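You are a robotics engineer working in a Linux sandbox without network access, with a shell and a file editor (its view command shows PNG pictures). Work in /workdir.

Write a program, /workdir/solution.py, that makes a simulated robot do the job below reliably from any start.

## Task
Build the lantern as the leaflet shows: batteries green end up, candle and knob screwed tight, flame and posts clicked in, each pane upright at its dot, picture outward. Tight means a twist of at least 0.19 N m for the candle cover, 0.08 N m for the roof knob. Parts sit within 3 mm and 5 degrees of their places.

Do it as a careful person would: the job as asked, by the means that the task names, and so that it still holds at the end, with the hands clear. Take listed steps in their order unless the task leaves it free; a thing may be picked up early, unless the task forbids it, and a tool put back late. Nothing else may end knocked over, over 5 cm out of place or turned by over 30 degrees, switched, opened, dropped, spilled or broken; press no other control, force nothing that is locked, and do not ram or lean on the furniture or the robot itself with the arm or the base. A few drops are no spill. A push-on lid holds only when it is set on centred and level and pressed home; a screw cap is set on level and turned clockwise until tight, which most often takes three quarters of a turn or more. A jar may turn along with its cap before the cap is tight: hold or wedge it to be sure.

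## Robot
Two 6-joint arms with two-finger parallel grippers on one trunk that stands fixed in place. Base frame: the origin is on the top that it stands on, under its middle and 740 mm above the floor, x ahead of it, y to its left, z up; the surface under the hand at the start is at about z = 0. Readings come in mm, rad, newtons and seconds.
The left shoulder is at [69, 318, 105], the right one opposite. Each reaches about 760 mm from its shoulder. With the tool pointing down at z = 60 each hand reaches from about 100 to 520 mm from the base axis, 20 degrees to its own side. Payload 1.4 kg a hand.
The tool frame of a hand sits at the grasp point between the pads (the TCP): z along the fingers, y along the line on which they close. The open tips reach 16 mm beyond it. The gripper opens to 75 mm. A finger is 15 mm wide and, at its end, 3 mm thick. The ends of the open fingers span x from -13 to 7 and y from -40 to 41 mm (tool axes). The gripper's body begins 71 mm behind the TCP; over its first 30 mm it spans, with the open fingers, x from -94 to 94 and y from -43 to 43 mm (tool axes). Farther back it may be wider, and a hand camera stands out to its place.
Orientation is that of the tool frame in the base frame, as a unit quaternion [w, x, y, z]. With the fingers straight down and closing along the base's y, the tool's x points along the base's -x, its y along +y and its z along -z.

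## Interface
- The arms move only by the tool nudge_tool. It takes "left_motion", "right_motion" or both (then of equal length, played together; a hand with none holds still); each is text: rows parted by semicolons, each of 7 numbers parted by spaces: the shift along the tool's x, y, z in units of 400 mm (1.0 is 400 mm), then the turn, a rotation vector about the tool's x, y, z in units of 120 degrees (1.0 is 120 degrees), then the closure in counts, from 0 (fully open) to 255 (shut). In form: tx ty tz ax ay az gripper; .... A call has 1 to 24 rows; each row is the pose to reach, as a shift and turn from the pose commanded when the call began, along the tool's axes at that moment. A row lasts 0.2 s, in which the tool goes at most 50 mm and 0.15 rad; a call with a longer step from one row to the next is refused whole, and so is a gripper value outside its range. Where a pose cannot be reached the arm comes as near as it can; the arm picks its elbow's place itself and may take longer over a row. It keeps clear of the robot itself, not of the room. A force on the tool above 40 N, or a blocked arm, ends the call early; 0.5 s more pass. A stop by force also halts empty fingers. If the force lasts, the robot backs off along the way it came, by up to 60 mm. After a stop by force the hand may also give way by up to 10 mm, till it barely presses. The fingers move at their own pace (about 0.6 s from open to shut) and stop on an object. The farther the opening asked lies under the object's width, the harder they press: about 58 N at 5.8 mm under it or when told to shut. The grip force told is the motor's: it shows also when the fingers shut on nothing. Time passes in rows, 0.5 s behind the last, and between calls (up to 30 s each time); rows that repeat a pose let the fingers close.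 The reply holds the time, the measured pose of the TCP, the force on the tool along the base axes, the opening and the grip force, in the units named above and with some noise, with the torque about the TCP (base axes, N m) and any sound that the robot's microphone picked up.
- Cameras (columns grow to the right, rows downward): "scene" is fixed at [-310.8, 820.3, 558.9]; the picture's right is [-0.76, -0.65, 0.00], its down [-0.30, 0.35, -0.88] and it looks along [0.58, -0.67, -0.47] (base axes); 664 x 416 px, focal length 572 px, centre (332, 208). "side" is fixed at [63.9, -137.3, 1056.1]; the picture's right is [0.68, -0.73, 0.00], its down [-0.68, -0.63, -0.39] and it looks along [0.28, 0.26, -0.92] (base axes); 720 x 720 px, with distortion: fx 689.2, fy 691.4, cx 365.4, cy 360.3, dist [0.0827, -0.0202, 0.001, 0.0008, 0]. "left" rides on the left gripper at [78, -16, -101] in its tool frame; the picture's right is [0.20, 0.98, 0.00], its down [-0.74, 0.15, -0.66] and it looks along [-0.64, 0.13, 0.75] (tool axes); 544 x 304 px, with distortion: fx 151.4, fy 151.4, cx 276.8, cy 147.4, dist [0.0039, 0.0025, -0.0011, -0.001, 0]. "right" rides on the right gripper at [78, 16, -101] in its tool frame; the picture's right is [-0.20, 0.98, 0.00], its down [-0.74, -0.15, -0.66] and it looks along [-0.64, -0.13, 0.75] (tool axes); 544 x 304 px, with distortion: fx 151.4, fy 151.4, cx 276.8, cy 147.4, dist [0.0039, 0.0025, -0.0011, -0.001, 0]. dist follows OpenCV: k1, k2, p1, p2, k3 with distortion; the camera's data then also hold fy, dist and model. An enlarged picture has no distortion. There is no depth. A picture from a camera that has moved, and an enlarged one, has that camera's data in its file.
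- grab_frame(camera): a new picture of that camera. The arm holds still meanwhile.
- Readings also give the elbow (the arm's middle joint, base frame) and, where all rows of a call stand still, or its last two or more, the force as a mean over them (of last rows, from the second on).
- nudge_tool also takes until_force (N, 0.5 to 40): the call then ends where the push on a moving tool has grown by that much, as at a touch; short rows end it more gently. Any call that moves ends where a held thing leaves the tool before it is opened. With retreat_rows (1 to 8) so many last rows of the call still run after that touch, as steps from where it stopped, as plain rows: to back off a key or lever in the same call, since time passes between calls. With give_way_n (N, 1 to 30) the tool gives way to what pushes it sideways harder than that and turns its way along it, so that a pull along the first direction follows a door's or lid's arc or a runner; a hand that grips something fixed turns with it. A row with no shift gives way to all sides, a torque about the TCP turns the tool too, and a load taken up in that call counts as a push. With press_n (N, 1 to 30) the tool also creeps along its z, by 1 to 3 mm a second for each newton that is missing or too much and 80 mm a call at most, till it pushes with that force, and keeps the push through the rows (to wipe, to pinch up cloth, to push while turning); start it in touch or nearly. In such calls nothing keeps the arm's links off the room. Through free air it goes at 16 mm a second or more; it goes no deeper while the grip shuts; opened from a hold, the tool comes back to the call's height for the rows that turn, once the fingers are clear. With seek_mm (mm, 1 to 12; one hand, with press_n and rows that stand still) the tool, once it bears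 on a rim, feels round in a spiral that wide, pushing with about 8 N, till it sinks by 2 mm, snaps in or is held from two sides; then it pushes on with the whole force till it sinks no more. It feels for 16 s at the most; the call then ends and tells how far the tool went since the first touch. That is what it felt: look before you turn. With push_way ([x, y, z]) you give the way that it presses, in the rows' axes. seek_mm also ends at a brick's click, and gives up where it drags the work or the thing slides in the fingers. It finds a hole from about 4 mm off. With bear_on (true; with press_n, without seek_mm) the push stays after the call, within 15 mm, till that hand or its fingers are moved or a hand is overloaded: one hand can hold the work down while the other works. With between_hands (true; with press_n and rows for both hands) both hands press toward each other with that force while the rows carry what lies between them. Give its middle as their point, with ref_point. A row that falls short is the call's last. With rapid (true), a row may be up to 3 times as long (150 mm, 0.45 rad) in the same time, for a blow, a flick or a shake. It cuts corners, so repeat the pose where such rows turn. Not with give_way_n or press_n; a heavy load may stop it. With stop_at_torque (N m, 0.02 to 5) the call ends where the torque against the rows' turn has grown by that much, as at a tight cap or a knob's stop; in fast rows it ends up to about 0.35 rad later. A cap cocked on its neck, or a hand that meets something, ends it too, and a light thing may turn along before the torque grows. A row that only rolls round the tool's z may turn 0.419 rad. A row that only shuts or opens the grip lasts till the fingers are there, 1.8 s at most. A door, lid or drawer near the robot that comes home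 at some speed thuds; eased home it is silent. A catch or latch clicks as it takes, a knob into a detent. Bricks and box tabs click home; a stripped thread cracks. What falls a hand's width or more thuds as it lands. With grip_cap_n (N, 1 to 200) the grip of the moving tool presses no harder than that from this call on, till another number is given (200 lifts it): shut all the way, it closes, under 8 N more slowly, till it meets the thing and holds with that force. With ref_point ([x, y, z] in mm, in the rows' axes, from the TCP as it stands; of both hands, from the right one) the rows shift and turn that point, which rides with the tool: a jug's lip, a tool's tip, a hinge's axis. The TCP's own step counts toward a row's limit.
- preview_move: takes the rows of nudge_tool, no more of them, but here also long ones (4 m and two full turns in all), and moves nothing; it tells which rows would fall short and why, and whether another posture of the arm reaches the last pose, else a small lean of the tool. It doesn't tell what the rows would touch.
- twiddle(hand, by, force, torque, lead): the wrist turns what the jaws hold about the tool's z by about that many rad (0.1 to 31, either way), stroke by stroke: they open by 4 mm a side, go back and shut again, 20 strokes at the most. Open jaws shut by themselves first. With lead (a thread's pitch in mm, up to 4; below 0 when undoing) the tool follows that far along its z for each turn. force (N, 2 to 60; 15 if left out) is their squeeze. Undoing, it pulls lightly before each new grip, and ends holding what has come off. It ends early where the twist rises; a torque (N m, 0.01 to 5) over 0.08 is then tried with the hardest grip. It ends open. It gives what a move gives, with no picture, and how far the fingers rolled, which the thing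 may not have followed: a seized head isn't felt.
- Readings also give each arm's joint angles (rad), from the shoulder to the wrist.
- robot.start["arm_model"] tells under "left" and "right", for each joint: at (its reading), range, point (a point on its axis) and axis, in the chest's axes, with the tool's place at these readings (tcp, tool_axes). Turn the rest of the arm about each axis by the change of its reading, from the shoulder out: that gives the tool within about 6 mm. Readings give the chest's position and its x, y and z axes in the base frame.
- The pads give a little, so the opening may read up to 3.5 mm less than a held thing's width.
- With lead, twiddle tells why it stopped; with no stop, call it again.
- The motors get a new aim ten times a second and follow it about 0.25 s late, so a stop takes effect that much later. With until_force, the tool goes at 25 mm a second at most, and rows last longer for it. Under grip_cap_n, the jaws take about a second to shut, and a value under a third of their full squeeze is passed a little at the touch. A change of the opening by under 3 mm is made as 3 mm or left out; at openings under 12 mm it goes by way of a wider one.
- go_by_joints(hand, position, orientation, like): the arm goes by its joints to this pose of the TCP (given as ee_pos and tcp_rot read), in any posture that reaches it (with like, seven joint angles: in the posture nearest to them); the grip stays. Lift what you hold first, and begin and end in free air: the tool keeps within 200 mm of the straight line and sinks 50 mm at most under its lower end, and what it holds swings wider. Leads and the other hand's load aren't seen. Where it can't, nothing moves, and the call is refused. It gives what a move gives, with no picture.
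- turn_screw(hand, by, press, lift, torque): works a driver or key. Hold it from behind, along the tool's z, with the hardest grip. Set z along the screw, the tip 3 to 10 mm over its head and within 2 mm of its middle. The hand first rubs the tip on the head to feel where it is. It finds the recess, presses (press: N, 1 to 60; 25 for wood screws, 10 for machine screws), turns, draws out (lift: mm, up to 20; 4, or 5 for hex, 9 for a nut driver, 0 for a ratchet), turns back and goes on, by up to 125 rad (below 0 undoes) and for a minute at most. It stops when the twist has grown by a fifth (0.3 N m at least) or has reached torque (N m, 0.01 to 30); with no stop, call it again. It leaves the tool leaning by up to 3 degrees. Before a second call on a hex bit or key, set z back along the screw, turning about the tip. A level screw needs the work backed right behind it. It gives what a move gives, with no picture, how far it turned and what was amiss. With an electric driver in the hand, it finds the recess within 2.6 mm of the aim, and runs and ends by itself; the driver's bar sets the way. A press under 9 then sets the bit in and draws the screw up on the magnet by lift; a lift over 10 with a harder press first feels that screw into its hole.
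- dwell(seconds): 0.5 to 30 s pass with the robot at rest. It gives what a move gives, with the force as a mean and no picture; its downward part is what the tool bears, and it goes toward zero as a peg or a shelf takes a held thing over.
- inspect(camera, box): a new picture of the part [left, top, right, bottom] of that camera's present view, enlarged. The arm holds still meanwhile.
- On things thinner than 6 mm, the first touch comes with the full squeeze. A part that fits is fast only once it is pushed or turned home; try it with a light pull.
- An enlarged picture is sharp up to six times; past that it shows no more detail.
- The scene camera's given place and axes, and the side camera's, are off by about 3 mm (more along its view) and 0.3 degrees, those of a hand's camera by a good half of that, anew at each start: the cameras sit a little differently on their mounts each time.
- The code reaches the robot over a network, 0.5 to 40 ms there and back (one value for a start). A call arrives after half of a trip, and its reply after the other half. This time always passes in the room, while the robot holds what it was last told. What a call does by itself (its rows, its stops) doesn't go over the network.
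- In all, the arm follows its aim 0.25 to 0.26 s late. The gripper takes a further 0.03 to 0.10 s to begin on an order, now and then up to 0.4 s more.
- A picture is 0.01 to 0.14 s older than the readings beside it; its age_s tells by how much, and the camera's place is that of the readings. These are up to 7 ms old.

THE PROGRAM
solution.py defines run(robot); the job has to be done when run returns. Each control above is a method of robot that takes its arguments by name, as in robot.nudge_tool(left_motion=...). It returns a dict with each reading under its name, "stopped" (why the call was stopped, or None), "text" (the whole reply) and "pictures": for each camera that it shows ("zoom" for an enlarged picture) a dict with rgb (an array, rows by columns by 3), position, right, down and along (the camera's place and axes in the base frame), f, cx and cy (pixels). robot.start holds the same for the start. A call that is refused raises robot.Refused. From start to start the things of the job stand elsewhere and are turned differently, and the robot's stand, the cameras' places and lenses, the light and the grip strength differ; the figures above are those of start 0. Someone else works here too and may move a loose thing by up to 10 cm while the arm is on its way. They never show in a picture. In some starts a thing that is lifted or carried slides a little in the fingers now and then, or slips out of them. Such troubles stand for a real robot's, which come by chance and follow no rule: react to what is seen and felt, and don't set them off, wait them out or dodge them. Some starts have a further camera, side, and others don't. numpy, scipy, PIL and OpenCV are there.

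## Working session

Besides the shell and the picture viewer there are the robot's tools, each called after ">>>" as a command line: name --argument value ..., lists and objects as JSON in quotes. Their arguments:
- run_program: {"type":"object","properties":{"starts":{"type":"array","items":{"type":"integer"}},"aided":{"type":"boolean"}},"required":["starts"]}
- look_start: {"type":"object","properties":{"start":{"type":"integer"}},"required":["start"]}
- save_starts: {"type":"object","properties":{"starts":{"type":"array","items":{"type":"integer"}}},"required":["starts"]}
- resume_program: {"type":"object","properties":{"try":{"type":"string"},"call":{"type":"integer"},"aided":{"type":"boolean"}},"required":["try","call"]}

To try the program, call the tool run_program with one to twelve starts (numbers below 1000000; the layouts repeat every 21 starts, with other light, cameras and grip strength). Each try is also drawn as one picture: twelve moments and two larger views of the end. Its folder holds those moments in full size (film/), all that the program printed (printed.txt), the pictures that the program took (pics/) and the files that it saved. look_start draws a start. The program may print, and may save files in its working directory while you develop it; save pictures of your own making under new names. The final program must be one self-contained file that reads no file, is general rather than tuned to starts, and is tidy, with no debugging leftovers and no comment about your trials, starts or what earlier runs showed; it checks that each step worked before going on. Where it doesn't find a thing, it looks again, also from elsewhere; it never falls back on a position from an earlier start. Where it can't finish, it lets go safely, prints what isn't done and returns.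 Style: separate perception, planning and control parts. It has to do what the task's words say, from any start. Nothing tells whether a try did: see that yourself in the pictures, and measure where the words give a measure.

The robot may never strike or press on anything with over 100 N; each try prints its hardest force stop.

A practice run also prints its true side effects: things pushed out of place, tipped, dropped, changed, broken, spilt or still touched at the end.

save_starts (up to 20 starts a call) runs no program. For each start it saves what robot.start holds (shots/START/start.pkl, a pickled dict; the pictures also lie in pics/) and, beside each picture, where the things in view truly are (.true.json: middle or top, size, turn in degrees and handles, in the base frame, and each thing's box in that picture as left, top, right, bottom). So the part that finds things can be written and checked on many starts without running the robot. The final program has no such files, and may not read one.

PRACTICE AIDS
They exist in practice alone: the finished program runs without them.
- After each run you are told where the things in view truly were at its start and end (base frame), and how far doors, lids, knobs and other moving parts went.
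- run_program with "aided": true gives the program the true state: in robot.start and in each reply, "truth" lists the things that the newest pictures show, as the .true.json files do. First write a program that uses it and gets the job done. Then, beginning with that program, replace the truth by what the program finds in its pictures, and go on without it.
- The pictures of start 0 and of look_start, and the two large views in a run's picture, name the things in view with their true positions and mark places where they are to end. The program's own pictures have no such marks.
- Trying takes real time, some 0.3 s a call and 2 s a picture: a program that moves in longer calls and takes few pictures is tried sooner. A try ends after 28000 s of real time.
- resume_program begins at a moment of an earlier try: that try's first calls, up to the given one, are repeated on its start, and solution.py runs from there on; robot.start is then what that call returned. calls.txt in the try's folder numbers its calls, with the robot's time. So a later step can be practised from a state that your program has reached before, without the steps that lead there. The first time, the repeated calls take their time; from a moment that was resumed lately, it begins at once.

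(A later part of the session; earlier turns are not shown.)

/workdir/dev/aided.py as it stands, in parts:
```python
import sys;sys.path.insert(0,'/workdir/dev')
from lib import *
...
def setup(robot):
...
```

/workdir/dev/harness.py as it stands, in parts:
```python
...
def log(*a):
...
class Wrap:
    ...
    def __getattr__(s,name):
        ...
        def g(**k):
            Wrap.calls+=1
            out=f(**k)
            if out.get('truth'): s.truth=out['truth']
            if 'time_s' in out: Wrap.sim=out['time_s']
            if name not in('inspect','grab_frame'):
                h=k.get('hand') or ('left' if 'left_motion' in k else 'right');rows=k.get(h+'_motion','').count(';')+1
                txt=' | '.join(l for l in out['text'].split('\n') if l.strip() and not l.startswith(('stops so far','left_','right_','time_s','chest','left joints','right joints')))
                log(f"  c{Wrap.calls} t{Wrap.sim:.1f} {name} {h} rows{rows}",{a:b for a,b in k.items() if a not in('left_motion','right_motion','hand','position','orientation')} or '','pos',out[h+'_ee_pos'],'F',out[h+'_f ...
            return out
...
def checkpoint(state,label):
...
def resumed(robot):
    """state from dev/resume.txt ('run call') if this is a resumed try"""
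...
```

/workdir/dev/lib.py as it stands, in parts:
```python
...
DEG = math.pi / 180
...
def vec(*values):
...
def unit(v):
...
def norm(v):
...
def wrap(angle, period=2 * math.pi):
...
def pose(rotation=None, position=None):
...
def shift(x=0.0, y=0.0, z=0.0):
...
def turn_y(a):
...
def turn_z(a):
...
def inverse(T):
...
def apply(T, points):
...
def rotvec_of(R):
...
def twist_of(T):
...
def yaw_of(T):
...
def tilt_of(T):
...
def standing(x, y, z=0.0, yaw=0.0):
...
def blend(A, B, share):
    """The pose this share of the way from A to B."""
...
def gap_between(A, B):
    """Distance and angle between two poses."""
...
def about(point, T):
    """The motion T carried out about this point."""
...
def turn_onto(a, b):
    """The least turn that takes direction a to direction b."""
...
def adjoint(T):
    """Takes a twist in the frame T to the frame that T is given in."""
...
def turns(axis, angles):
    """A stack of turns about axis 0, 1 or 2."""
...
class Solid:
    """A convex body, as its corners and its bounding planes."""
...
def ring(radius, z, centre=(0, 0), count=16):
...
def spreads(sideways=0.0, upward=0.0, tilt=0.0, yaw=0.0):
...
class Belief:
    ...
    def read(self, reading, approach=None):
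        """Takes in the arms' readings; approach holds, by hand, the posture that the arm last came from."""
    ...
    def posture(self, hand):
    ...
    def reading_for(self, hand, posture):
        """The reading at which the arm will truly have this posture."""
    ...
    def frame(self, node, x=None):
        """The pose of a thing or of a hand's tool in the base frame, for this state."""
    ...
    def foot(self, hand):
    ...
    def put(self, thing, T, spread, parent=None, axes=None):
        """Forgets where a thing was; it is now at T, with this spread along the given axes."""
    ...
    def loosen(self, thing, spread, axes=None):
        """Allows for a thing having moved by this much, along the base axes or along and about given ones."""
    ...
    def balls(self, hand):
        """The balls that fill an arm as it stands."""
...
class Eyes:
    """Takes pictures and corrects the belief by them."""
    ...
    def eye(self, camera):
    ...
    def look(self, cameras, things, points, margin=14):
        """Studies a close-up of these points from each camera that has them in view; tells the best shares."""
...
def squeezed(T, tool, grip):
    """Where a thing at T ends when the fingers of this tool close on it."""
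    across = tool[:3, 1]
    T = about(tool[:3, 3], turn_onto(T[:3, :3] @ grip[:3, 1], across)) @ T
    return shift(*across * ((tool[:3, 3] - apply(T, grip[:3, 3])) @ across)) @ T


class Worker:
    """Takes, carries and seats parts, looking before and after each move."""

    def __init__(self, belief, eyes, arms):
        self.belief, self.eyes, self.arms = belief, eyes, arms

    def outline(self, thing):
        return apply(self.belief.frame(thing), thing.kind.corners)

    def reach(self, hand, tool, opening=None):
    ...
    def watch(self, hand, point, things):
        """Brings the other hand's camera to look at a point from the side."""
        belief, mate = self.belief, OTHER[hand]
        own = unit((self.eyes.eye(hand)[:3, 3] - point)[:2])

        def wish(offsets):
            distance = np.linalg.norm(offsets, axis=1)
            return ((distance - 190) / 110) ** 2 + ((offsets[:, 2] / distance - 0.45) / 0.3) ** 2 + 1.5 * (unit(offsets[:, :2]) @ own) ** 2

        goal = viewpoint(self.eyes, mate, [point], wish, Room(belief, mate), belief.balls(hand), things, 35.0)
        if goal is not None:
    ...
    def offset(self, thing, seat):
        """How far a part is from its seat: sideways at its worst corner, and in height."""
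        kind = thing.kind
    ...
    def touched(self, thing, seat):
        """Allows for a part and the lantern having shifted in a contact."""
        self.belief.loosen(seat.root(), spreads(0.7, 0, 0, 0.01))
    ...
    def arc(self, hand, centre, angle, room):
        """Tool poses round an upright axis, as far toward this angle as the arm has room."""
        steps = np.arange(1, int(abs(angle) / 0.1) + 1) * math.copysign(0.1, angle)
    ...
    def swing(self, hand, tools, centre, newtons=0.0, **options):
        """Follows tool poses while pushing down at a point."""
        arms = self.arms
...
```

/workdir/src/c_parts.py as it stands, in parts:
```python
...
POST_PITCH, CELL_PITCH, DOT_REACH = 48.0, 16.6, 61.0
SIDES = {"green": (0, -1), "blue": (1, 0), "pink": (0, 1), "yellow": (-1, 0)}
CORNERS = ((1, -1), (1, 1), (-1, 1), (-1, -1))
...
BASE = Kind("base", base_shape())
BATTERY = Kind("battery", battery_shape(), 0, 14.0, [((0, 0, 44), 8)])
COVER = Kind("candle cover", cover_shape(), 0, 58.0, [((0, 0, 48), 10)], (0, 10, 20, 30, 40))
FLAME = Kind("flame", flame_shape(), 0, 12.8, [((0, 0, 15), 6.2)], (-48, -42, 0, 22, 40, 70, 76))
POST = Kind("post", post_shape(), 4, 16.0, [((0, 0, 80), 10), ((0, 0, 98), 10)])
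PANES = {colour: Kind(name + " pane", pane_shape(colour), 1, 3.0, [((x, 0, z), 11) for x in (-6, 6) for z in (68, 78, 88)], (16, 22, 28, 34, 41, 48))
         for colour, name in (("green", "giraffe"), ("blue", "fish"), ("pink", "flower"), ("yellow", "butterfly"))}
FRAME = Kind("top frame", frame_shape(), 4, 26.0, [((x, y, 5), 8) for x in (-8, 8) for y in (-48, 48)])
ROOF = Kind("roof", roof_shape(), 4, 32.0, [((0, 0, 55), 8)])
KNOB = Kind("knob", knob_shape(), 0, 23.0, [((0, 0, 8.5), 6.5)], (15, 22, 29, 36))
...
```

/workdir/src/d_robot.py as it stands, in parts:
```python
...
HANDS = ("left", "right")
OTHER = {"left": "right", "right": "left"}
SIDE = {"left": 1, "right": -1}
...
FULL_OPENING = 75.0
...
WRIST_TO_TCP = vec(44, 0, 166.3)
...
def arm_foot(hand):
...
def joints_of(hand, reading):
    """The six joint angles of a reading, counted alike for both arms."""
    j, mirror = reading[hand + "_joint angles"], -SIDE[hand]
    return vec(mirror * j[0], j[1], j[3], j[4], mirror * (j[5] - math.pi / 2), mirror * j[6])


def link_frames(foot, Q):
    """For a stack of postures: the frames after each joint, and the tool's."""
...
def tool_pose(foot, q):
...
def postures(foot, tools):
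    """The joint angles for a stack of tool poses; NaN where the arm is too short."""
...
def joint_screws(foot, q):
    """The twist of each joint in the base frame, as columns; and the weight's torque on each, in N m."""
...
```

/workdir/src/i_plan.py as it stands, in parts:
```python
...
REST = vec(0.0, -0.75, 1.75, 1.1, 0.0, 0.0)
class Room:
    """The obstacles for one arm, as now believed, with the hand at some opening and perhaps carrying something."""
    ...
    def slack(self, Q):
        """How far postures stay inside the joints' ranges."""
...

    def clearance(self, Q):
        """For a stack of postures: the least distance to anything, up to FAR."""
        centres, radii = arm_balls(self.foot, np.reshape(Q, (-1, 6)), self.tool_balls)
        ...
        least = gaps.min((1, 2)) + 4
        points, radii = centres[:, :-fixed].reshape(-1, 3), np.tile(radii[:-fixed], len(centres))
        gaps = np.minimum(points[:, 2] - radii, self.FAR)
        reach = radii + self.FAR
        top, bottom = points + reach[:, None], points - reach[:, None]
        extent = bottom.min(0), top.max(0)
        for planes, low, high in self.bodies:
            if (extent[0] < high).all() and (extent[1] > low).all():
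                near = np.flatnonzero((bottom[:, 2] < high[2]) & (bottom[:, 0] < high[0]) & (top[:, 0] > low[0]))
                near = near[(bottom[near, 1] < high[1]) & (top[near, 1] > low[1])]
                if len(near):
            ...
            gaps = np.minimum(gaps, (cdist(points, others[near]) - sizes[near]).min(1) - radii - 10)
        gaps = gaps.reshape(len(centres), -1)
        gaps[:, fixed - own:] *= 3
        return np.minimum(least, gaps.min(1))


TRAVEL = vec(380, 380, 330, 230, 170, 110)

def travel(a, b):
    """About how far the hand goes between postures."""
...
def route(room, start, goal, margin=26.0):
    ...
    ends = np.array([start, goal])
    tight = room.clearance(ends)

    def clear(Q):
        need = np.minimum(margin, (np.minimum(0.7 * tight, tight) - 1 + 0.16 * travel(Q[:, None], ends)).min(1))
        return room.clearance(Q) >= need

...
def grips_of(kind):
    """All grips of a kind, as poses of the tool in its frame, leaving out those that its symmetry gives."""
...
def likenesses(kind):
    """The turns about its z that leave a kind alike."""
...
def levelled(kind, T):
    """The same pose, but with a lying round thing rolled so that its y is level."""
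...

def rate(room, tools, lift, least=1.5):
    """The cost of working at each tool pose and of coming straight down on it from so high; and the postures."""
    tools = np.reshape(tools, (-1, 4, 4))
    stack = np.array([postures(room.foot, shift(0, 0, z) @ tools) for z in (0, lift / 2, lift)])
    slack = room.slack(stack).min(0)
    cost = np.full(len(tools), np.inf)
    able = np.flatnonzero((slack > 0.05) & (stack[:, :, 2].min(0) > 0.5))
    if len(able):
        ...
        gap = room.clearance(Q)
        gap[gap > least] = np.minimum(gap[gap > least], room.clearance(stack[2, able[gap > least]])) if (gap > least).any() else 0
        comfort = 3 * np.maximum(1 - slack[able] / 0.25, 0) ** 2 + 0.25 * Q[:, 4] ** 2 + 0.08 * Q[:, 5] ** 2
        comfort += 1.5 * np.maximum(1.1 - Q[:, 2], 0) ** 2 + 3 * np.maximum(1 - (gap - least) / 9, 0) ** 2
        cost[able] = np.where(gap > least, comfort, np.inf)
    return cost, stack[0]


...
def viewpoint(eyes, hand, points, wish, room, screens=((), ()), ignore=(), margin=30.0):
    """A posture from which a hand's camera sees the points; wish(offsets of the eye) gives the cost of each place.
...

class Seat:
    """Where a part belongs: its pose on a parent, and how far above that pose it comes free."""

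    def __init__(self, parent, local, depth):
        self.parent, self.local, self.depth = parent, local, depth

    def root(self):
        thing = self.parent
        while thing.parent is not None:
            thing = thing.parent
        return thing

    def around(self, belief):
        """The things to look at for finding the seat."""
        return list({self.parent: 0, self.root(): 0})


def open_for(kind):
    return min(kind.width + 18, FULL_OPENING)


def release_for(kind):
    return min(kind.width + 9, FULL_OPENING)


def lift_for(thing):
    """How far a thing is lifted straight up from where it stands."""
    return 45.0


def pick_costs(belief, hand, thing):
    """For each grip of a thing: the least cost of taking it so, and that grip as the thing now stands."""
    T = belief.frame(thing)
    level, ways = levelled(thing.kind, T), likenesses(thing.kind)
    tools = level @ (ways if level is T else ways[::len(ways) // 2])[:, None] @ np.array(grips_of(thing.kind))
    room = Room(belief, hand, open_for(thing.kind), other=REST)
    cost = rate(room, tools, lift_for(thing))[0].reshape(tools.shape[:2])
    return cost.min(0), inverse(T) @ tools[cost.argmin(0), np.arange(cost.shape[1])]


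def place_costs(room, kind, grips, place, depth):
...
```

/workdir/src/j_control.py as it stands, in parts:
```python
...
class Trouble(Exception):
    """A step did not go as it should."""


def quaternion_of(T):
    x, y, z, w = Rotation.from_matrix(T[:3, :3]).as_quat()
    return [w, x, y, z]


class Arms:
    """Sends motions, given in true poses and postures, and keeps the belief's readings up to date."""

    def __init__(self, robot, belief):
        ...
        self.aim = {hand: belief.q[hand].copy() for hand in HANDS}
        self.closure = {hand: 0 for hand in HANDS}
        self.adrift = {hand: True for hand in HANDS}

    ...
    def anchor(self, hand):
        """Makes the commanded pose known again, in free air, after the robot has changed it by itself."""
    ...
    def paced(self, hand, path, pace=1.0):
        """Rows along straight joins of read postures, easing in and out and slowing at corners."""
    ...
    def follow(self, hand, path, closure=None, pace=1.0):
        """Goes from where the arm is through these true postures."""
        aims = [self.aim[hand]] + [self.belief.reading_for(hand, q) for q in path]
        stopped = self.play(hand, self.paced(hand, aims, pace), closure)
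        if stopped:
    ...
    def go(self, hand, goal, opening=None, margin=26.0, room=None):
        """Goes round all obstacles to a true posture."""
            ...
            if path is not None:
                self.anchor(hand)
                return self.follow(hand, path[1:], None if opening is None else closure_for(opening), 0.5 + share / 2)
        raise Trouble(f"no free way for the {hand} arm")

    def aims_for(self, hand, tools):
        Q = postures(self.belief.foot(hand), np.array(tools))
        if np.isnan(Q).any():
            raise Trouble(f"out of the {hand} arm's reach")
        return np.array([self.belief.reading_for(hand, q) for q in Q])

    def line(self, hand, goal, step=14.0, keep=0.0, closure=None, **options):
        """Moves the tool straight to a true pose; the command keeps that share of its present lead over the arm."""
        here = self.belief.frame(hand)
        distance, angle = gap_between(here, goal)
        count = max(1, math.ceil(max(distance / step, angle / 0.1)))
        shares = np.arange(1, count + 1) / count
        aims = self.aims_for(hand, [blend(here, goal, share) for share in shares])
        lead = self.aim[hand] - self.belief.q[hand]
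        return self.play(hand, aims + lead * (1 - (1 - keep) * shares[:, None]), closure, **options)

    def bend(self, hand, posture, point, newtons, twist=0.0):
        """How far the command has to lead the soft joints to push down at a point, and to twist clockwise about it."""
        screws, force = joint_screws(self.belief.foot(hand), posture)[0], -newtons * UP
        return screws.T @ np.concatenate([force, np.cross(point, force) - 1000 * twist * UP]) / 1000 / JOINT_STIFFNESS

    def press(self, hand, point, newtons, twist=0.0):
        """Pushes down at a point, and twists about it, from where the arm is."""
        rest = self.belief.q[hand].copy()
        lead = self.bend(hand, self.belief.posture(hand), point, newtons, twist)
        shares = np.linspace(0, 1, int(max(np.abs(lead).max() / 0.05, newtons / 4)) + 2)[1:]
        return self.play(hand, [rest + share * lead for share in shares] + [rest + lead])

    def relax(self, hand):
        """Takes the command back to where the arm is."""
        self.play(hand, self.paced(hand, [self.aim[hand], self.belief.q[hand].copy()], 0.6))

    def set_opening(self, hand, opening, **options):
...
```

View /workdir/view/fr.png

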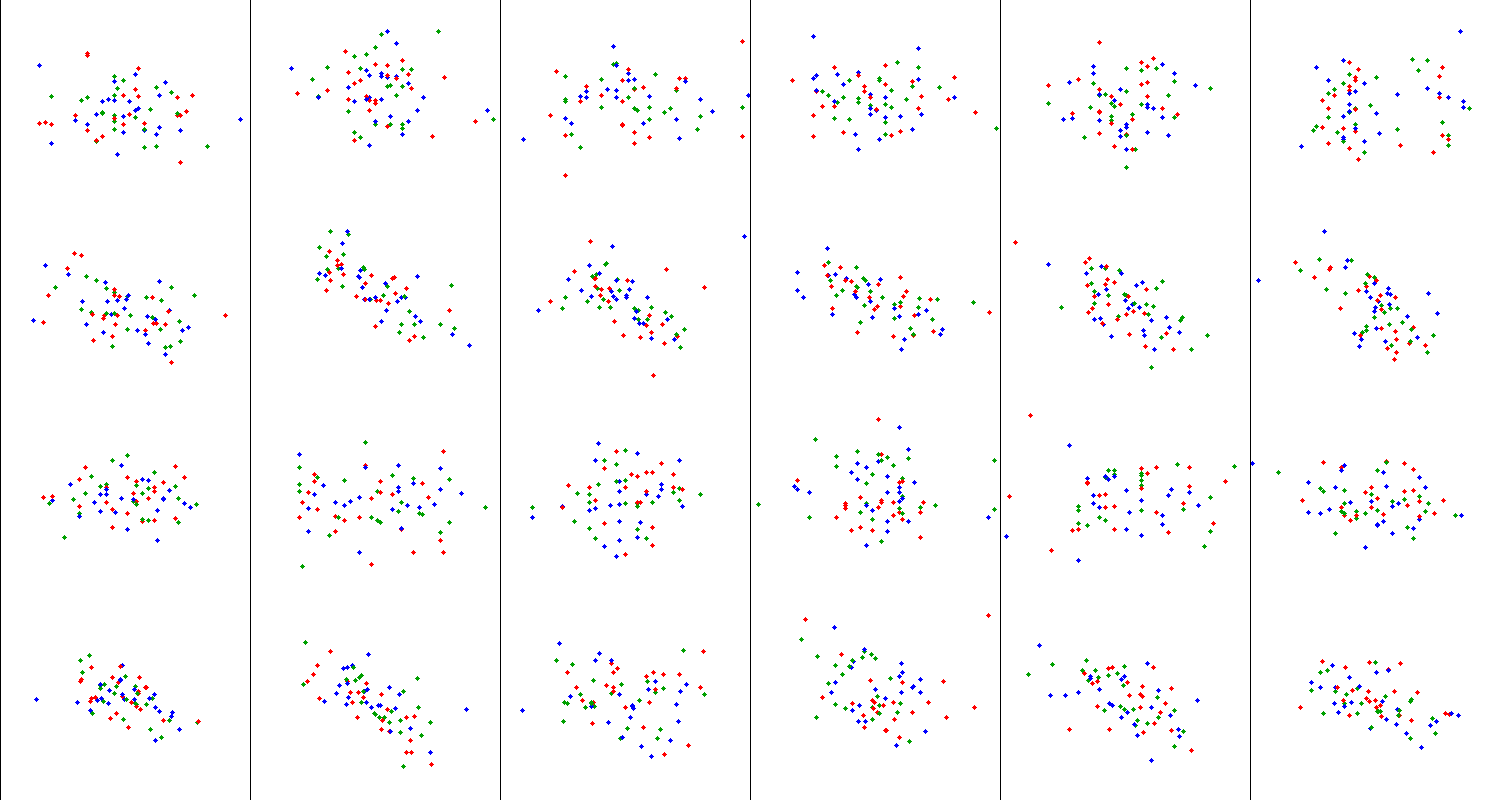

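```bash
cd /workdir && python3 - <<'E'
import re
def sub(p,a,b,n=1):
    s=open(p).read();assert a in s,(p,a);open(p,'w').write(s.replace(a,b,n))
# finer joint readings
sub('src/d_robot.py','''    """The six joint angles of a reading, counted alike for both arms."""
    j, mirror = reading[hand + "_joint angles"], -SIDE[hand]
    return vec(mirror * j[0], j[1], j[3], j[4], mirror * (j[5] - math.pi / 2), mirror * j[6])
''','''    """The six joint angles of a reading, counted alike for both arms and refined by the finer reading of the pose."""
    j, mirror = reading[hand + "_joint angles"], -SIDE[hand]
    q = vec(mirror * j[0], j[1], j[3], j[4], mirror * (j[5] - math.pi / 2), mirror * j[6])
    T, told = tool_pose(arm_foot(hand), q), Rotation.from_quat(np.roll(reading[hand + "_tcp_rot"], -1)).as_matrix()
    weight = 1 / vec(0.1, 0.1, 0.1, 7e-4, 7e-4, 7e-4)
    J = weight[:, None] * (adjoint(shift(*-T[:3, 3])) @ joint_screws(arm_foot(hand), q)[0])
    miss = weight * np.concatenate([reading[hand + "_ee_pos"] - T[:3, 3], rotvec_of(told @ T[:3, :3].T)])
    return q + np.clip(np.linalg.solve(J.T @ J + np.eye(6) / 6e-4 ** 2, J.T @ miss), -0.002, 0.002)
''')
sub('src/c_parts.py','(-48, -42, 0, 22, 40, 70, 76))','(-90, -48, -42, 0, 22, 40, 70, 76, 90))')
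s=open('src/i_plan.py').read()
s=s[:s.index('class Seat:')]
s=s.replace('''        points, radii = centres[:, :-fixed].reshape(-1, 3), np.tile(radii[:-fixed], len(centres))
        gaps = np.minimum(points[:, 2] - radii, self.FAR)
        reach = radii + self.FAR
''','''        points, radii = centres[:, :-fixed].reshape(-1, 3), np.tile(radii[:-fixed], len(centres))
        gaps = np.minimum(self.gaps(points, radii), (points[:, 2] - radii) * floor).reshape(len(centres), -1)
        gaps[:, fixed - own:] *= 3
        return np.minimum(least, gaps.min(1))

    def gaps(self, points, radii):
        """For each ball: the distance to the nearest body or to the other arm, up to FAR."""
        gaps, reach = np.full(len(points), self.FAR), radii + self.FAR
''').replace('''        gaps = gaps.reshape(len(centres), -1)
        gaps[:, fixed - own:] *= 3
        return np.minimum(least, gaps.min(1))


TRAVEL''','''        return gaps


TRAVEL''').replace('''    def clearance(self, Q):
        """For a stack of postures: the least distance to anything, up to FAR."""''','''    def clearance(self, Q, floor=1.0):
        """For a stack of postures: the least distance to anything, up to FAR; that to the table counts times floor."""''')
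s=s.replace('''    tight = room.clearance(ends)
''','''    floor = 0.36
    tight = room.clearance(ends, floor)
''').replace('return room.clearance(Q) >= need','return room.clearance(Q, floor) >= need')
s=s.replace('''        gap[gap > least] = np.minimum(gap[gap > least], room.clearance(stack[2, able[gap > least]])) if (gap > least).any() else 0
''','''        free = gap > least
        if free.any():
            gap[free] = np.minimum(gap[free], room.clearance(stack[2, able[free]]))
''')
s=s.replace('''def rate(room, tools, lift, least=1.5):
    """The cost of working at each tool pose and of coming straight down on it from so high; and the postures."""
    tools = np.reshape(tools, (-1, 4, 4))
    stack = np.array([postures(room.foot, shift(0, 0, z) @ tools) for z in (0, lift / 2, lift)])
''','''def rate(room, tools, lift, least=1.5):
    """The cost of working at each tool pose and of coming straight down on it from so high."""
    shape, tools = np.shape(tools)[:-2], np.reshape(tools, (-1, 4, 4))
    rise = np.zeros_like(tools)
    rise[:, 2, 3] = np.broadcast_to(lift, shape).ravel()
    stack = np.array([postures(room.foot, tools + share * rise) for share in (0, 0.5, 1)])
''').replace("    return cost, stack[0]\n","    return cost.reshape(shape)\n")
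s+='''class Seat:
    """Where a part belongs: its pose on a parent (None is the table), and how it is made fast there.

    mouths are the heights over that pose at which it enters an opening, the highest first;
    marks are the things that show where the seat is; twist, in N m, is for a thread.
    """

    def __init__(self, parent, local, mouths=(0.0,), marks=(), clicks=False, twist=0.0):
        self.parent, self.local, self.mouths, self.marks = parent, local, mouths, list(marks)
        self.clicks, self.twist = clicks, twist

    def place(self, belief):
        return belief.frame(self.parent) @ self.local


def root_of(thing):
    return thing if thing is None or thing.parent is None or thing.parent in HANDS else root_of(thing.parent)


def open_for(kind):
    return min(kind.width + 18, FULL_OPENING)


def release_for(kind):
    return min(kind.width + 9, FULL_OPENING)


def hover_for(kind, T, tools):
    """How far above these tool poses the fingertips are clear of a thing at T."""
    return np.maximum(apply(T, kind.points)[:, 2].max() - tools[..., 2, 3] + 30, 36)


def gripping(kind, T):
    """The tool's poses on a thing at T, by its likenesses and its grips."""
    level, ways = levelled(kind, T), likenesses(kind)
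    return level @ (ways if level is T else ways[::len(ways) // 2])[:, None] @ np.array(grips_of(kind))


def pick_costs(belief, hand, thing):
    """For each grip of a thing: the least cost of taking it so, and that grip as the thing now stands."""
    T = belief.frame(thing)
    tools = gripping(thing.kind, T)
    cost = rate(Room(belief, hand, open_for(thing.kind), other=REST), tools, hover_for(thing.kind, T, tools))
    return cost.min(0), inverse(T) @ tools[cost.argmin(0), np.arange(cost.shape[1])]


def place_costs(room, kind, grips, places, height):
    """For places (any leading axes), likenesses and grips: the cost of lowering the thing from that height."""
    turned = np.asarray(places)[..., None, None, :, :] @ likenesses(kind)[:, None]
    tools = turned @ np.array(grips)
    lever = tools[..., :2, 3] - tools[..., :2, :3] @ WRIST_TO_TCP - turned[..., :2, 3]
    return rate(room, tools, height + 12) + 0.6 * (lever ** 2).sum(-1) / 150 ** 2


def seat_costs(belief, hand, thing, seat):
    """For each grip of a thing: the least cost of seating it so."""
    kind = thing.kind
    room = Room(belief, hand, release_for(kind), ignore=[thing], other=REST)
    return place_costs(room, kind, grips_of(kind), seat.place(belief), seat.mouths[0]).min(0)


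def plan_transfer(belief, thing, seat):
    """The best way to bring a thing to its seat in one grip: cost, hand and grip."""
    plans = []
    for hand in HANDS:
        cost, grips = pick_costs(belief, hand, thing)
        if np.isfinite(cost).any():
            cost = cost + seat_costs(belief, hand, thing, seat)
        plans.append((cost.min(), hand, grips[cost.argmin()]))
    return min(plans, key=lambda plan: plan[0])


def free_spots(belief, area, radius, ignore, pitch):
    """Places on the table, inside the area's outline, with a free circle of this radius."""
    low, high = area.corners.min(0), area.corners.max(0)
    spots = np.array([(x, y, 0) for x in np.arange(low[0], high[0], pitch) for y in np.arange(low[1], high[1], pitch)])
    spots = spots[area.distance(spots) <= 0]
    room = Room(belief, "left", ignore=ignore, other=REST)
    disc = np.vstack([ring(share * radius, z, count=int(share * radius / 2) + 1) for share in (0, 0.35, 0.7, 1) for z in (7, 22)])
    points = (spots[:, None] + disc).reshape(-1, 3)
    return spots[room.gaps(points, np.zeros(len(points))).reshape(len(spots), -1).min(1) > 8]


def plan_stopover(belief, thing, seat, area):
    """The best way to set a thing down elsewhere on the table so that a second grip seats it: cost, hand, grip and place."""
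    kind, T = thing.kind, belief.frame(thing)
    lying = tilt_of(T) > 0.7
    attitude = turn_y(math.pi / 2) if lying else np.eye(4)
    attitude = shift(0, 0, 0.3 - apply(attitude, kind.points)[:, 2].min()) @ attitude @ shift(0, 0, -kind.middle[2] * lying)
    spots = free_spots(belief, area, max(kind.radius, 25) + 10, [thing], 45)
    yaws = np.arange(0, 360 if lying else 360 // (kind.folds or 360), 30) * DEG
    places = np.array([standing(x, y, 0, yaw) @ attitude for x, y, _ in spots for yaw in yaws])
    if not len(places):
        return np.inf, None, None, None
    tools = np.array([gripping(kind, place) for place in places])
    firsts, onward = [], np.full(len(places), np.inf)
    for hand in HANDS:
        (taking, grips), seating = pick_costs(belief, hand, thing), seat_costs(belief, hand, thing, seat)
        useful = np.isfinite(taking) | np.isfinite(seating)
        there = np.full((len(places), len(useful)), np.inf)
        if useful.any():
            some = tools[:, ::1 + tools.shape[1] // 10, useful]
            there[:, useful] = rate(Room(belief, hand, open_for(kind), ignore=[thing], other=REST), some, 40).min(1)
        firsts.append((hand, grips, there + taking))
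        onward = np.minimum(onward, (there + seating).min(1))
    plans = []
    for hand, grips, cost in firsts:
        k, g = np.unravel_index((cost + onward[:, None]).argmin(), cost.shape)
        plans.append((cost[k, g] + onward[k], hand, grips[g], places[k]))
    return min(plans, key=lambda plan: plan[0])


def slide_path(start, goal):
    """Poses of the lantern on its way over the table: first shifted, then turned."""
    move, turn = goal[:3, 3] - start[:3, 3], wrap(yaw_of(goal) - yaw_of(start))
    shifts = [shift(*share * move) @ start for share in np.linspace(0, 1, int(norm(move) / 9) + 2)]
    return np.array(shifts + [shifts[-1] @ turn_z(a) for a in np.linspace(0, turn, int(abs(turn) / 0.08) + 2)[1:]])


def plan_lantern(belief, base, thing, seat, area):
    """The best pose to slide the lantern to so that a thing can be seated in one grip: cost and pose."""
    kind, B = thing.kind, belief.frame(base)
    parts = [t for t in belief.things if root_of(t) is base]
    spots = free_spots(belief, area, BASE.radius + 4, parts, 15)
    spots = spots[np.argsort(np.linalg.norm(spots - B[:3, 3], axis=1))]
    spots = spots[np.unique(np.round((spots - B[:3, 3]) / 45), axis=0, return_index=True)[1]]
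    goals = [standing(x, y, 0, yaw_of(B) + a * DEG) for x, y, _ in spots for a in range(-165, 181, 15)]
    goals += [shift(x, y) @ B @ turn_z(a * DEG) for x in (-40, 0, 40) for y in (-40, 0, 40) for a in (-30, -15, 0, 15, 30)]
    goals = np.array([G for G in goals if norm(G[:3, 3] - B[:3, 3]) < 170])
    effort = np.array([0.5 + d / 90 + 0.25 * a for d, a in (gap_between(B, G) for G in goals)])
    cost = np.full(len(goals), np.inf)
    for hand in HANDS:
        taking = pick_costs(belief, hand, thing)[0]
        best = [g for g in np.argsort(taking)[:16] if np.isfinite(taking[g])]
        if best:
            room = Room(belief, hand, release_for(kind), ignore=parts + [thing], other=REST)
            there = place_costs(room, kind, np.array(grips_of(kind))[best], goals @ inverse(B) @ seat.place(belief), seat.mouths[0])
            cost = np.minimum(cost, (there.min(1) + taking[best]).min(1))
    room, before, plans = Room(belief, "left", ignore=parts, other=REST), base.local, [(np.inf, None)]
    rim = np.vstack([apply(turn_z(k * math.pi / 2), [(x, 70, z) for x in range(-70, 70, 7) for z in (7, 22)]) for k in range(4)])
    for k in np.argsort(cost + effort)[:150]:
        if len(plans) > 6 or cost[k] + effort[k] >= min(plan[0] for plan in plans):
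            break
        points = np.vstack([apply(T, rim) for T in slide_path(B, goals[k])])
        gaps = room.gaps(points, np.zeros(len(points))).reshape(-1, len(rim)).min(1)
        if gaps.min() >= min(9, gaps[0] - 1):
            base.local = goals[k]
            plans.append((plan_transfer(belief, thing, seat)[0] + effort[k], goals[k]))
            base.local = before
    return min(plans, key=lambda plan: plan[0])


def plan_slide(belief, base, handles, goal):
    """The grip that slides the lantern farthest toward a pose: hand, handle, grip and the lantern's poses on the way."""
    path = slide_path(belief.frame(base), goal)
    motions = path @ inverse(path[0])
    parts = [t for t in belief.things if root_of(t) is base]
    plans = [(np.inf, None, None, None, None)]
    for hand, handle in itertools.product(HANDS, handles):
        T, opening = belief.frame(handle), open_for(handle.kind)
        tools = gripping(handle.kind, T).reshape(-1, 4, 4)
        lift = hover_for(handle.kind, T, tools)
        first = rate(Room(belief, hand, opening, other=REST), tools, lift) + 2 * (1 + tools[:, 2, 2])
        room = Room(belief, hand, opening, ignore=parts, other=REST)
        for k in np.argsort(first)[:12]:
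            if np.isfinite(first[k]):
                costs = rate(room, motions @ tools[k], lift[k])
                count = int(np.argmin(np.append(costs < 4, False)))
                if count > 2:
                    cost = first[k] + costs[count - 1] + (count < len(path)) * (3 + 6 * (1 - count / len(path)))
                    plans.append((cost, hand, handle, inverse(T) @ tools[k], path[:count]))
    return min(plans, key=lambda plan: plan[0])[1:]
'''
open('src/i_plan.py','w').write(s)

sub('src/j_control.py','''        self.closure = {hand: 0 for hand in HANDS}
''','''        self.sag = {hand: np.zeros(6) for hand in HANDS}
        self.closure = {hand: 0 for hand in HANDS}
''')
sub('src/j_control.py','''        aims = [self.aim[hand]] + [self.belief.reading_for(hand, q) for q in path]
''','''        aims = [self.aim[hand]] + [self.belief.reading_for(hand, q) + self.sag[hand] for q in path]
''')
s=open('src/j_control.py').read()
a=s.index('    def aims_for(');b=s.index('    def bend(')
s=s[:a]+'''    def aims_for(self, hand, tools):
        Q = postures(self.belief.foot(hand), np.array(tools))
        if np.isnan(Q).any():
            raise Trouble(f"out of the {hand} arm's reach")
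        return np.array([self.belief.reading_for(hand, q) for q in Q]) + self.sag[hand]

    def line(self, hand, goal, step=14.0, closure=None):
        """Moves the tool straight to a true pose, by so many mm a row."""
        self.anchor(hand)
        here = self.belief.frame(hand)
        distance, angle = gap_between(here, goal)
        count = max(1, math.ceil(max(distance / step, angle / 0.1)))
        shares = np.arange(1, count + 1) / count
        aims = self.aims_for(hand, [blend(here, goal, share) for share in shares])
        lead = self.aim[hand] - self.belief.q[hand] - self.sag[hand]
        return self.play(hand, aims + lead * (1 - shares[:, None]), closure)

    def hover(self, hand, goal, step=14.0):
        """Moves straight through free air, and learns how far the arm stays behind its command there."""
        stopped = self.line(hand, goal, step)
        if stopped:
            raise Trouble(f"the {hand} hand was stopped: {stopped}")
        lag = self.aim[hand] - self.belief.q[hand] - self.sag[hand]
        self.sag[hand] = np.clip(self.sag[hand] + lag - 0.8 * np.clip(lag, -0.007, 0.007), -0.04, 0.04)

'''+s[b:]
s=s.replace('''        rest = self.belief.q[hand].copy()
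        lead = self.bend''','''        self.anchor(hand)
        rest = self.belief.q[hand] + self.sag[hand]
        lead = self.bend''')
s=s.replace('''        shares = np.linspace(0, 1, int(max(np.abs(lead).max() / 0.05, newtons / 4)) + 2)[1:]
        return self.play(hand, [rest + share * lead for share in shares] + [rest + lead])
''','''        return self.play(hand, self.paced(hand, [self.aim[hand], rest + lead], 0.25) + [rest + lead])
''')
s=s.replace('''        self.play(hand, self.paced(hand, [self.aim[hand], self.belief.q[hand].copy()], 0.6))
''','''        self.anchor(hand)
        self.play(hand, self.paced(hand, [self.aim[hand], self.belief.q[hand] + self.sag[hand]], 0.6))
''')
s=s.replace('''    """A step did not go as it should."""
''','''    """A step did not go as it should."""


class Lost(Trouble):
    """A thing is not where it was believed to be."""

    def __init__(self, thing):
        super().__init__(f"lost sight of the {thing.kind.name}")
        self.thing = thing
''')
open('src/j_control.py','w').write(s)
E
cat > src/k_skills.py <<'E'


# ============================================================================
# Control: handling parts
# ============================================================================

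def squeezed(T, tool, grip):
    """Where a thing at T ends when the fingers of this tool close on it."""
    across = tool[:3, 1]
    T = about(tool[:3, 3], turn_onto(T[:3, :3] @ grip[:3, 1], across)) @ T
    return shift(*across * ((tool[:3, 3] - apply(T, grip[:3, 3])) @ across)) @ T


def flattened(T):
    return standing(T[0, 3], T[1, 3], 0, yaw_of(T))


class Worker:
    """Takes, carries and seats parts, looking before and after each move."""

    def __init__(self, belief, eyes, arms):
        self.belief, self.eyes, self.arms = belief, eyes, arms

    # ---- looking

    def outline(self, thing):
        return apply(self.belief.frame(thing), thing.kind.corners)

    def check(self, cameras, thing):
        """Looks at a thing, which has to be about where it is believed to be."""
        if self.eyes.look(cameras, [thing], self.outline(thing)).get(thing, 0) < Eyes.ENOUGH:
            raise Lost(thing)

    def watch(self, hand, point, things, postures_to_come):
        """Brings the other hand's camera to look at a point from the side."""
        belief, mate = self.belief, OTHER[hand]
        own = unit((self.eyes.eye(hand)[:3, 3] - point)[:2])

        def wish(offsets):
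            distance = np.linalg.norm(offsets, axis=1)
            return ((distance - 200) / 110) ** 2 + ((offsets[:, 2] / distance - 0.45) / 0.3) ** 2 + 1.5 * (unit(offsets[:, :2]) @ own) ** 2

        room = Room(belief, mate, other=np.vstack([belief.posture(hand), postures_to_come]))
        goal = viewpoint(self.eyes, mate, [point], wish, room, belief.balls(hand), things, 32.0)
        if goal is not None:
            self.arms.go(mate, goal)

    def study_joint(self, cameras, thing, seat):
        """Looks at a part together with what it goes into."""
        mouth = seat.place(self.belief) @ shift(0, 0, seat.mouths[0] + thing.kind.low[2])
        points = np.vstack([self.outline(thing), apply(mouth, ring(max(thing.kind.radius, 45), 0))])
        return self.eyes.look(cameras, [thing] + seat.marks, points, 10)

    def offset(self, thing, seat):
        """How far a part is from its seat: sideways at its worst corner, and in height."""
        kind = thing.kind
        T = inverse(seat.place(self.belief)) @ self.belief.frame(thing)
        feet = kind.corners[::2] if kind.folds else vec(0, 0, kind.low[2])[None]
        moves = apply(T, feet) - feet
        return float(np.linalg.norm(moves[:, :2], axis=1).max()), float(moves[:, 2].mean())

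    def touched(self, thing, seat, much=1.0):
        """Allows for a part and the lantern having shifted in a contact."""
        if seat.parent is not None:
            self.belief.loosen(root_of(seat.parent), much * spreads(0.7, 0, 0, 0.01))
        if thing.parent in HANDS:
            self.belief.loosen(thing, much * vec(0.4, 0.2, 0.4, 0.01, 0.02, 0.005), self.belief.frame(thing.parent) @ shift(0, 0, 6))

    # ---- taking and letting go

    def reach(self, hand, tool, opening=None):
        """Takes a hand to a pose, with the other one out of the way."""
        goal = postures(self.belief.foot(hand), tool)[0]
        if np.isnan(goal).any():
            raise Trouble(f"out of the {hand} arm's reach")
        if travel(self.belief.posture(OTHER[hand]), REST) > 60:
            self.arms.go(OTHER[hand], REST)
        self.arms.go(hand, goal, opening)

    def grasp(self, thing, hand, grip):
        """Comes down on a thing by sight and shuts the fingers on it."""
        belief, arms, kind = self.belief, self.arms, thing.kind

        def tool(height):
            return shift(0, 0, height) @ belief.frame(thing) @ grip

        hover = float(hover_for(kind, belief.frame(thing), tool(0)))
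        self.reach(hand, tool(hover), open_for(kind))
        self.check([hand], thing)
        for height in (hover - 10, 10):
            arms.hover(hand, tool(height))
            self.eyes.look([hand], [thing], self.outline(thing))
        arms.line(hand, tool(0), step=5)
        self.eyes.look([hand], [thing], self.outline(thing))
        self.shut(thing, hand)

    def shut(self, thing, hand):
        self.arms.set_opening(hand, 0)
        if abs(self.belief.opening[hand] - thing.kind.width + 1.5) > 3.5:
            raise Lost(thing)

    def take_hold(self, thing, hand, grip):
        """Takes in that a thing now rides between the fingers."""
        belief = self.belief
        T = squeezed(belief.frame(thing), belief.frame(hand), grip)
        belief.put(thing, T, vec(0.7, 0.15, 0.7, 0.01, 0.03, 0.01), hand, belief.frame(hand) @ shift(0, 0, 6))

    def pick(self, thing, hand, grip):
        self.grasp(thing, hand, grip)
        self.take_hold(thing, hand, grip)
        self.arms.hover(hand, shift(0, 0, 40) @ self.belief.frame(hand), step=8)
        self.eyes.look([hand], [thing], self.outline(thing))

    def let_go(self, thing, hand):
        """Opens the fingers and lifts them clear of a thing."""
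        self.arms.set_opening(hand, release_for(thing.kind))
        tool = self.belief.frame(hand)
        self.arms.hover(hand, shift(0, 0, float(hover_for(thing.kind, self.belief.frame(thing), tool))) @ tool, step=10)

    def release(self, thing, seat):
        """Leaves a held part in its seat."""
        belief, hand = self.belief, thing.parent
        self.arms.relax(hand)
        belief.put(thing, seat.place(belief), spreads(0.5, 1.5, 0.015, 0.01), seat.parent)
        self.let_go(thing, hand)
        self.touched(thing, seat)
        self.study_joint([hand, OTHER[hand]], thing, seat)

    # ---- seating

    def tool_for(self, thing, seat, height):
        return seat.place(self.belief) @ shift(0, 0, height) @ inverse(thing.local)

    def approach(self, thing, seat):
        """Brings a held part over its seat, turned as suits the arm, with the other hand watching."""
        belief, hand, kind, top = self.belief, thing.parent, thing.kind, seat.mouths[0]
        room = Room(belief, hand, release_for(kind), ignore=[thing], other=REST)
        tools = seat.place(belief) @ likenesses(kind) @ inverse(thing.local)
        cost = rate(room, tools, top + 10, least=-3) + 0.1 * np.abs(np.nan_to_num(postures(room.foot, tools)[:, 5]))
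        if not np.isfinite(cost).any():
            raise Trouble(f"the {kind.name} cannot reach its seat in this grip")
        seat.local = seat.local @ likenesses(kind)[cost.argmin()]
        self.reach(hand, self.tool_for(thing, seat, top + 14))
        self.touched(thing, seat)
        self.study_joint([hand], thing, seat)
        if seat.marks:
            lower = postures(room.foot, np.array([self.tool_for(thing, seat, z) for z in (0, top / 2)]))
            self.watch(hand, apply(seat.place(belief), (0, 0, top + kind.low[2])), [thing, seat.parent], lower)
            self.study_joint([OTHER[hand], "scene"], thing, seat)

    def enter(self, thing, seat, mouth):
        """Feels a held part into an opening, lifting and aiming anew when it lands on the rim."""
        arms, hand = self.arms, thing.parent
        cameras = [hand, OTHER[hand]]
        for _ in range(10):
            for height in (6, 3.5):
                arms.hover(hand, self.tool_for(thing, seat, mouth + height), step=8)
                self.study_joint(cameras, thing, seat)
                trace("aim", self.offset(thing, seat))
            for depth in (4, 8):
                arms.line(hand, self.tool_for(thing, seat, mouth - depth), step=1.5)
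                self.touched(thing, seat)
                self.study_joint(cameras, thing, seat)
                aside, height = self.offset(thing, seat)
                trace("down", (aside, height - mouth))
                if height < mouth - 2.8 and aside < 2.5:
                    return
                if aside > 2:
                    break
        raise Trouble(f"the {thing.kind.name} does not go in")

    def lower(self, thing, seat, height):
        """Slides a part that has entered down to this height."""
        while self.offset(thing, seat)[1] > height + 30:
            before = self.offset(thing, seat)[1]
            self.arms.line(thing.parent, self.tool_for(thing, seat, before - 28), step=5)
            self.touched(thing, seat)
            self.study_joint([thing.parent, OTHER[thing.parent]], thing, seat)
            trace("lower", self.offset(thing, seat))
            if self.offset(thing, seat)[1] > before - 8:
                raise Trouble(f"the {thing.kind.name} is stuck")
        self.arms.line(thing.parent, self.tool_for(thing, seat, height), step=4)

    def push_home(self, thing, seat):
        """Pushes a held part down, harder each time, until it has clicked or has come to its floor."""
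        arms, hand = self.arms, thing.parent
        for newtons in (10, 18, 26, 33) if seat.clicks else (3, 8, 16):
            arms.press(hand, apply(self.belief.frame(thing), (0, 0, 0)), newtons)
            clicked = "click" in arms.reply["text"]
            self.touched(thing, seat, 2)
            self.study_joint([hand, OTHER[hand]], thing, seat)
            trace("push", newtons, self.offset(thing, seat), clicked)
            if clicked if seat.clicks else self.offset(thing, seat)[1] < 1.2:
                return True
        return False

    def insert(self, thing, seat):
        """Takes a held part all the way into its seat, and leaves it there."""
        self.approach(thing, seat)
        for mouth in seat.mouths:
            if mouth != seat.mouths[0]:
                self.lower(thing, seat, mouth + 8)
            self.enter(thing, seat, mouth)
        self.lower(thing, seat, -2)
        done = self.screw(thing, seat) if seat.twist else self.push_home(thing, seat)
        self.release(thing, seat)
        return done

    def set_down(self, thing, place):
        """Sets a held part down on the table."""
        seat = Seat(None, place)
        self.approach(thing, seat)
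        hand = thing.parent
        self.arms.hover(hand, self.tool_for(thing, seat, 7))
        self.arms.line(hand, self.tool_for(thing, seat, -2.5), step=2)
        self.arms.relax(hand)
        self.belief.put(thing, place, spreads(3, 0.3, 0.01, 0.06))
        self.let_go(thing, hand)
        self.check([hand], thing)

    # ---- turning

    def arc(self, hand, centre, angle, room):
        """Tool poses round an upright axis, as far toward this angle as the arm has room."""
        steps = np.arange(1, int(abs(angle) / 0.1) + 1) * math.copysign(0.1, angle)
        tools = shift(*centre) @ turns(2, steps) @ shift(*-centre) @ self.belief.frame(hand)
        Q = postures(room.foot, tools)
        able = (room.slack(Q) > 0.05) & (Q[:, 2] > 0.5) & (room.clearance(np.nan_to_num(Q)) > 2)
        return tools[:np.argmin(np.append(able, False))]

    def swing(self, hand, tools, centre, newtons=0.0):
        """Follows tool poses while pushing down at a point."""
        arms = self.arms
        arms.anchor(hand)
        aims = arms.aims_for(hand, tools) + [arms.bend(hand, q, centre, newtons) for q in postures(self.belief.foot(hand), tools)]
        rows = [arms.aim[hand]]
        for aim in aims:
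            count = math.ceil(max(gap_between(*link_frames(arm_foot(hand), np.array([rows[-1], aim]))[-1]) / vec(40, 0.135)))
            rows += list(np.linspace(rows[-1], aim, max(count, 1) + 1)[1:])
        return arms.play(hand, rows[1:])

    def regrip(self, thing, seat, room):
        """Lets go of a part on its thread and takes it again as far back as the arm goes."""
        belief, arms, hand = self.belief, self.arms, thing.parent
        arms.relax(hand)
        self.touched(thing, seat)
        self.study_joint([OTHER[hand], hand], thing, seat)
        grip = inverse(thing.local)
        belief.put(thing, seat.place(belief) @ shift(0, 0, self.offset(thing, seat)[1]), spreads(0.2, 0.4, 0.005), seat.parent)
        arms.set_opening(hand, open_for(thing.kind))
        centre = belief.frame(thing)[:3, 3]
        tools = self.arc(hand, centre, 4.2, room)
        if len(tools):
            self.swing(hand, tools, centre)
        self.study_joint([OTHER[hand], hand], thing, seat)
        T = belief.frame(thing)
        T = T @ turn_z(yaw_of(inverse(T) @ belief.frame(hand) @ inverse(grip)))
        thing.local = inverse(belief.frame(seat.parent)) @ T
        arms.hover(hand, T @ grip)
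        self.shut(thing, hand)
        self.take_hold(thing, hand, grip)

    def screw(self, thing, seat):
        """Turns a held part down its thread until the lantern turns along, then pulls it tight."""
        belief, arms, hand, base = self.belief, self.arms, thing.parent, root_of(seat.parent)
        room = Room(belief, hand, open_for(thing.kind), ignore=[thing])
        turned = 0.0
        while turned < 40:
            centre = belief.frame(thing)[:3, 3]
            tools = self.arc(hand, centre, -0.75, room)
            if len(tools) < 3:
                self.regrip(thing, seat, room)
                turned += 0.1
                continue
            before = inverse(belief.frame(base)) @ belief.frame(thing)
            self.swing(hand, tools, centre, 4.0)
            belief.put(base, belief.frame(base) @ turn_z(-0.03 * len(tools)), spreads(1.5, 0.1, 0.002, 0.025 * len(tools)))
            self.touched(thing, seat)
            self.study_joint([OTHER[hand], hand], thing, seat)
            gained = -wrap(yaw_of(inverse(belief.frame(base)) @ belief.frame(thing)) - yaw_of(before))
            turned += 0.1 * len(tools)
            trace("screw", len(tools), (gained, turned), self.offset(thing, seat))
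            if gained < 0.04 * len(tools):
                break
        if len(self.arc(hand, belief.frame(thing)[:3, 3], -1.05, room)) < 10:
            self.regrip(thing, seat, room)
        for _ in range(8):
            before = inverse(belief.frame(base)) @ belief.frame(thing)
            arms.press(hand, belief.frame(thing)[:3, 3], 30 * seat.twist, seat.twist)
            felt = abs(arms.reply[hand + "_ft_torque"][2])
            self.touched(thing, seat, 4)
            self.study_joint([OTHER[hand], hand], thing, seat)
            gained = -wrap(yaw_of(inverse(belief.frame(base)) @ belief.frame(thing)) - yaw_of(before))
            trace("tighten", (gained, felt), self.offset(thing, seat))
            if gained < 0.02:
                break
        return self.offset(thing, seat)[1] < 2

    def slide(self, base, handles, goal):
        """Slides the lantern over the table to a pose, by one of the handles."""
        belief, arms = self.belief, self.arms
        for _ in range(5):
            distance, angle = gap_between(belief.frame(base), goal)
            if distance < 10 and angle < 0.12:
                return
            hand, handle, grip, path = plan_slide(belief, base, handles, goal)
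            if hand is None:
                break
            self.grasp(handle, hand, grip)
            start, tool = belief.frame(base), belief.frame(hand)
            self.swing(hand, path @ inverse(path[0]) @ tool, tool[:3, 3])
            arms.relax(hand)
            belief.put(base, flattened(belief.frame(hand) @ inverse(tool) @ start), spreads(3, 0.1, 0.002, 0.04))
            self.let_go(handle, hand)
            self.check([hand, "scene"], base)
            trace("slid", gap_between(belief.frame(base), goal))
        raise Trouble("the lantern cannot be slid")
E
cat >> dev/harness.py <<'E'
_play=lib.Arms.play
def play(self,hand,aims,*a,**k):
    out=_play(self,hand,aims,*a,**k);F=lib.arm_foot(hand)
    LAG.append((hand,self.aim[hand]-self.belief.q[hand]));return out
LAG=[];lib.Arms.play=play
E
cat > solution.py <<'E'
import sys;sys.path.insert(0,'/workdir/dev')
from aided import *
def run(robot):
    robot=harness.Wrap(robot);harness.SAVE['views']=True
    st=harness.resumed(robot)
    if st is None:
        st=setup(robot);checkpoint(st,'setup')
    b,eyes,arms,th=st;base=th[BASE][0];w=Worker(b,eyes,arms)
    if not hasattr(arms,'sag'): arms.sag={h:np.zeros(6) for h in HANDS}
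    for t in b.things:
        if t.kind.name.endswith('pane'): t.kind=next(k for k in PANES.values() if k.name==t.kind.name)
    if 'area' not in th:
        P=np.array([b.frame(t)[:3,3] for t in b.things]);th['area']=Solid(np.vstack([P*vec(1,1,0)+vec(0,0,z) for z in(-9,9)]))
    area=th['area'];posts=th[POST];cover=th[COVER][0];frame=th[FRAME][0];roof=th[ROOF][0]
    def fit(things,seat):
        things=[t for t in things if t.parent is None]
        for _ in range(4):
            t0=time.process_time()
            (c,h,g),t=min(((plan_transfer(b,t,seat),t) for t in things),key=lambda p:p[0][0]);log('plan',t.kind.name,c,h,np.degrees(math.acos(-g[2,2])),g[:3,3])
            if c>2.5:
                handles=[p for p in posts if p.parent is base] or [p for p in [cover] if p.parent is base]
                L=plan_lantern(b,base,t,seat,area) if handles else (np.inf,)
                S=plan_stopover(b,t,seat,area) if t.kind is not POST and t.kind not in PANES.values() else (np.inf,)
                log('lantern',L[0],'stopover',S[0],'cpu',time.process_time()-t0)
                if L[0]<min(c,S[0]+1): log(L[1]);w.slide(base,handles,L[1]);checkpoint(st,'slid');continue
                if S[0]+1<c: log(S[1:]);w.pick(t,S[1],S[2]);w.set_down(t,S[3]);checkpoint(st,'stopover');continue
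            assert np.isfinite(c)
            w.pick(t,h,g);log('inhand',twist_of(t.local@g));checkpoint(st,'picked') if 0 else 0
            ok=w.insert(t,seat);log('DONE',t.kind.name,ok,w.offset(t,seat))
            b.put(t,seat.place(b),spreads(.25,.25,.004,.004),seat.parent);th['n']=th.get('n',0)+1;checkpoint(st,t.kind.name);return
    steps=[(th[BATTERY],Seat(base,shift(x*CELL_PITCH,0,24),(14,),[base])) for x in(0,-1,1)]
    steps+=[([cover],Seat(base,shift(0,0,24),(51,14),[base],twist=.6)),(th[FLAME],Seat(cover,shift(0,0,55),(7,),[cover,base],clicks=True))]
    steps+=[(posts,Seat(base,shift(48*x,48*y,24),(12,),[base],clicks=True)) for x,y in CORNERS]
    steps+=[(th[PANES[c]],Seat(base,turn_z(k*math.pi/2)@shift(0,-48,24),(110,),[base]+posts)) for k,c in enumerate(SIDES)]
    steps+=[([frame],Seat(base,shift(0,0,134),(7,),[base]+posts)),([roof],Seat(frame,shift(0,0,2.6),(6,),[frame,base])),(th[KNOB],Seat(roof,shift(0,0,61),(9,),[roof],twist=.22))]
    for things,seat in steps[th.get('n',0):9]: fit(things,seat)
E
sed -i '1s/import sys/import time,sys/' dev/aided.py; dev/build.sh; python3 -c "import sys;sys.path.insert(0,'dev');import lib"
```

```text
(no output)
```

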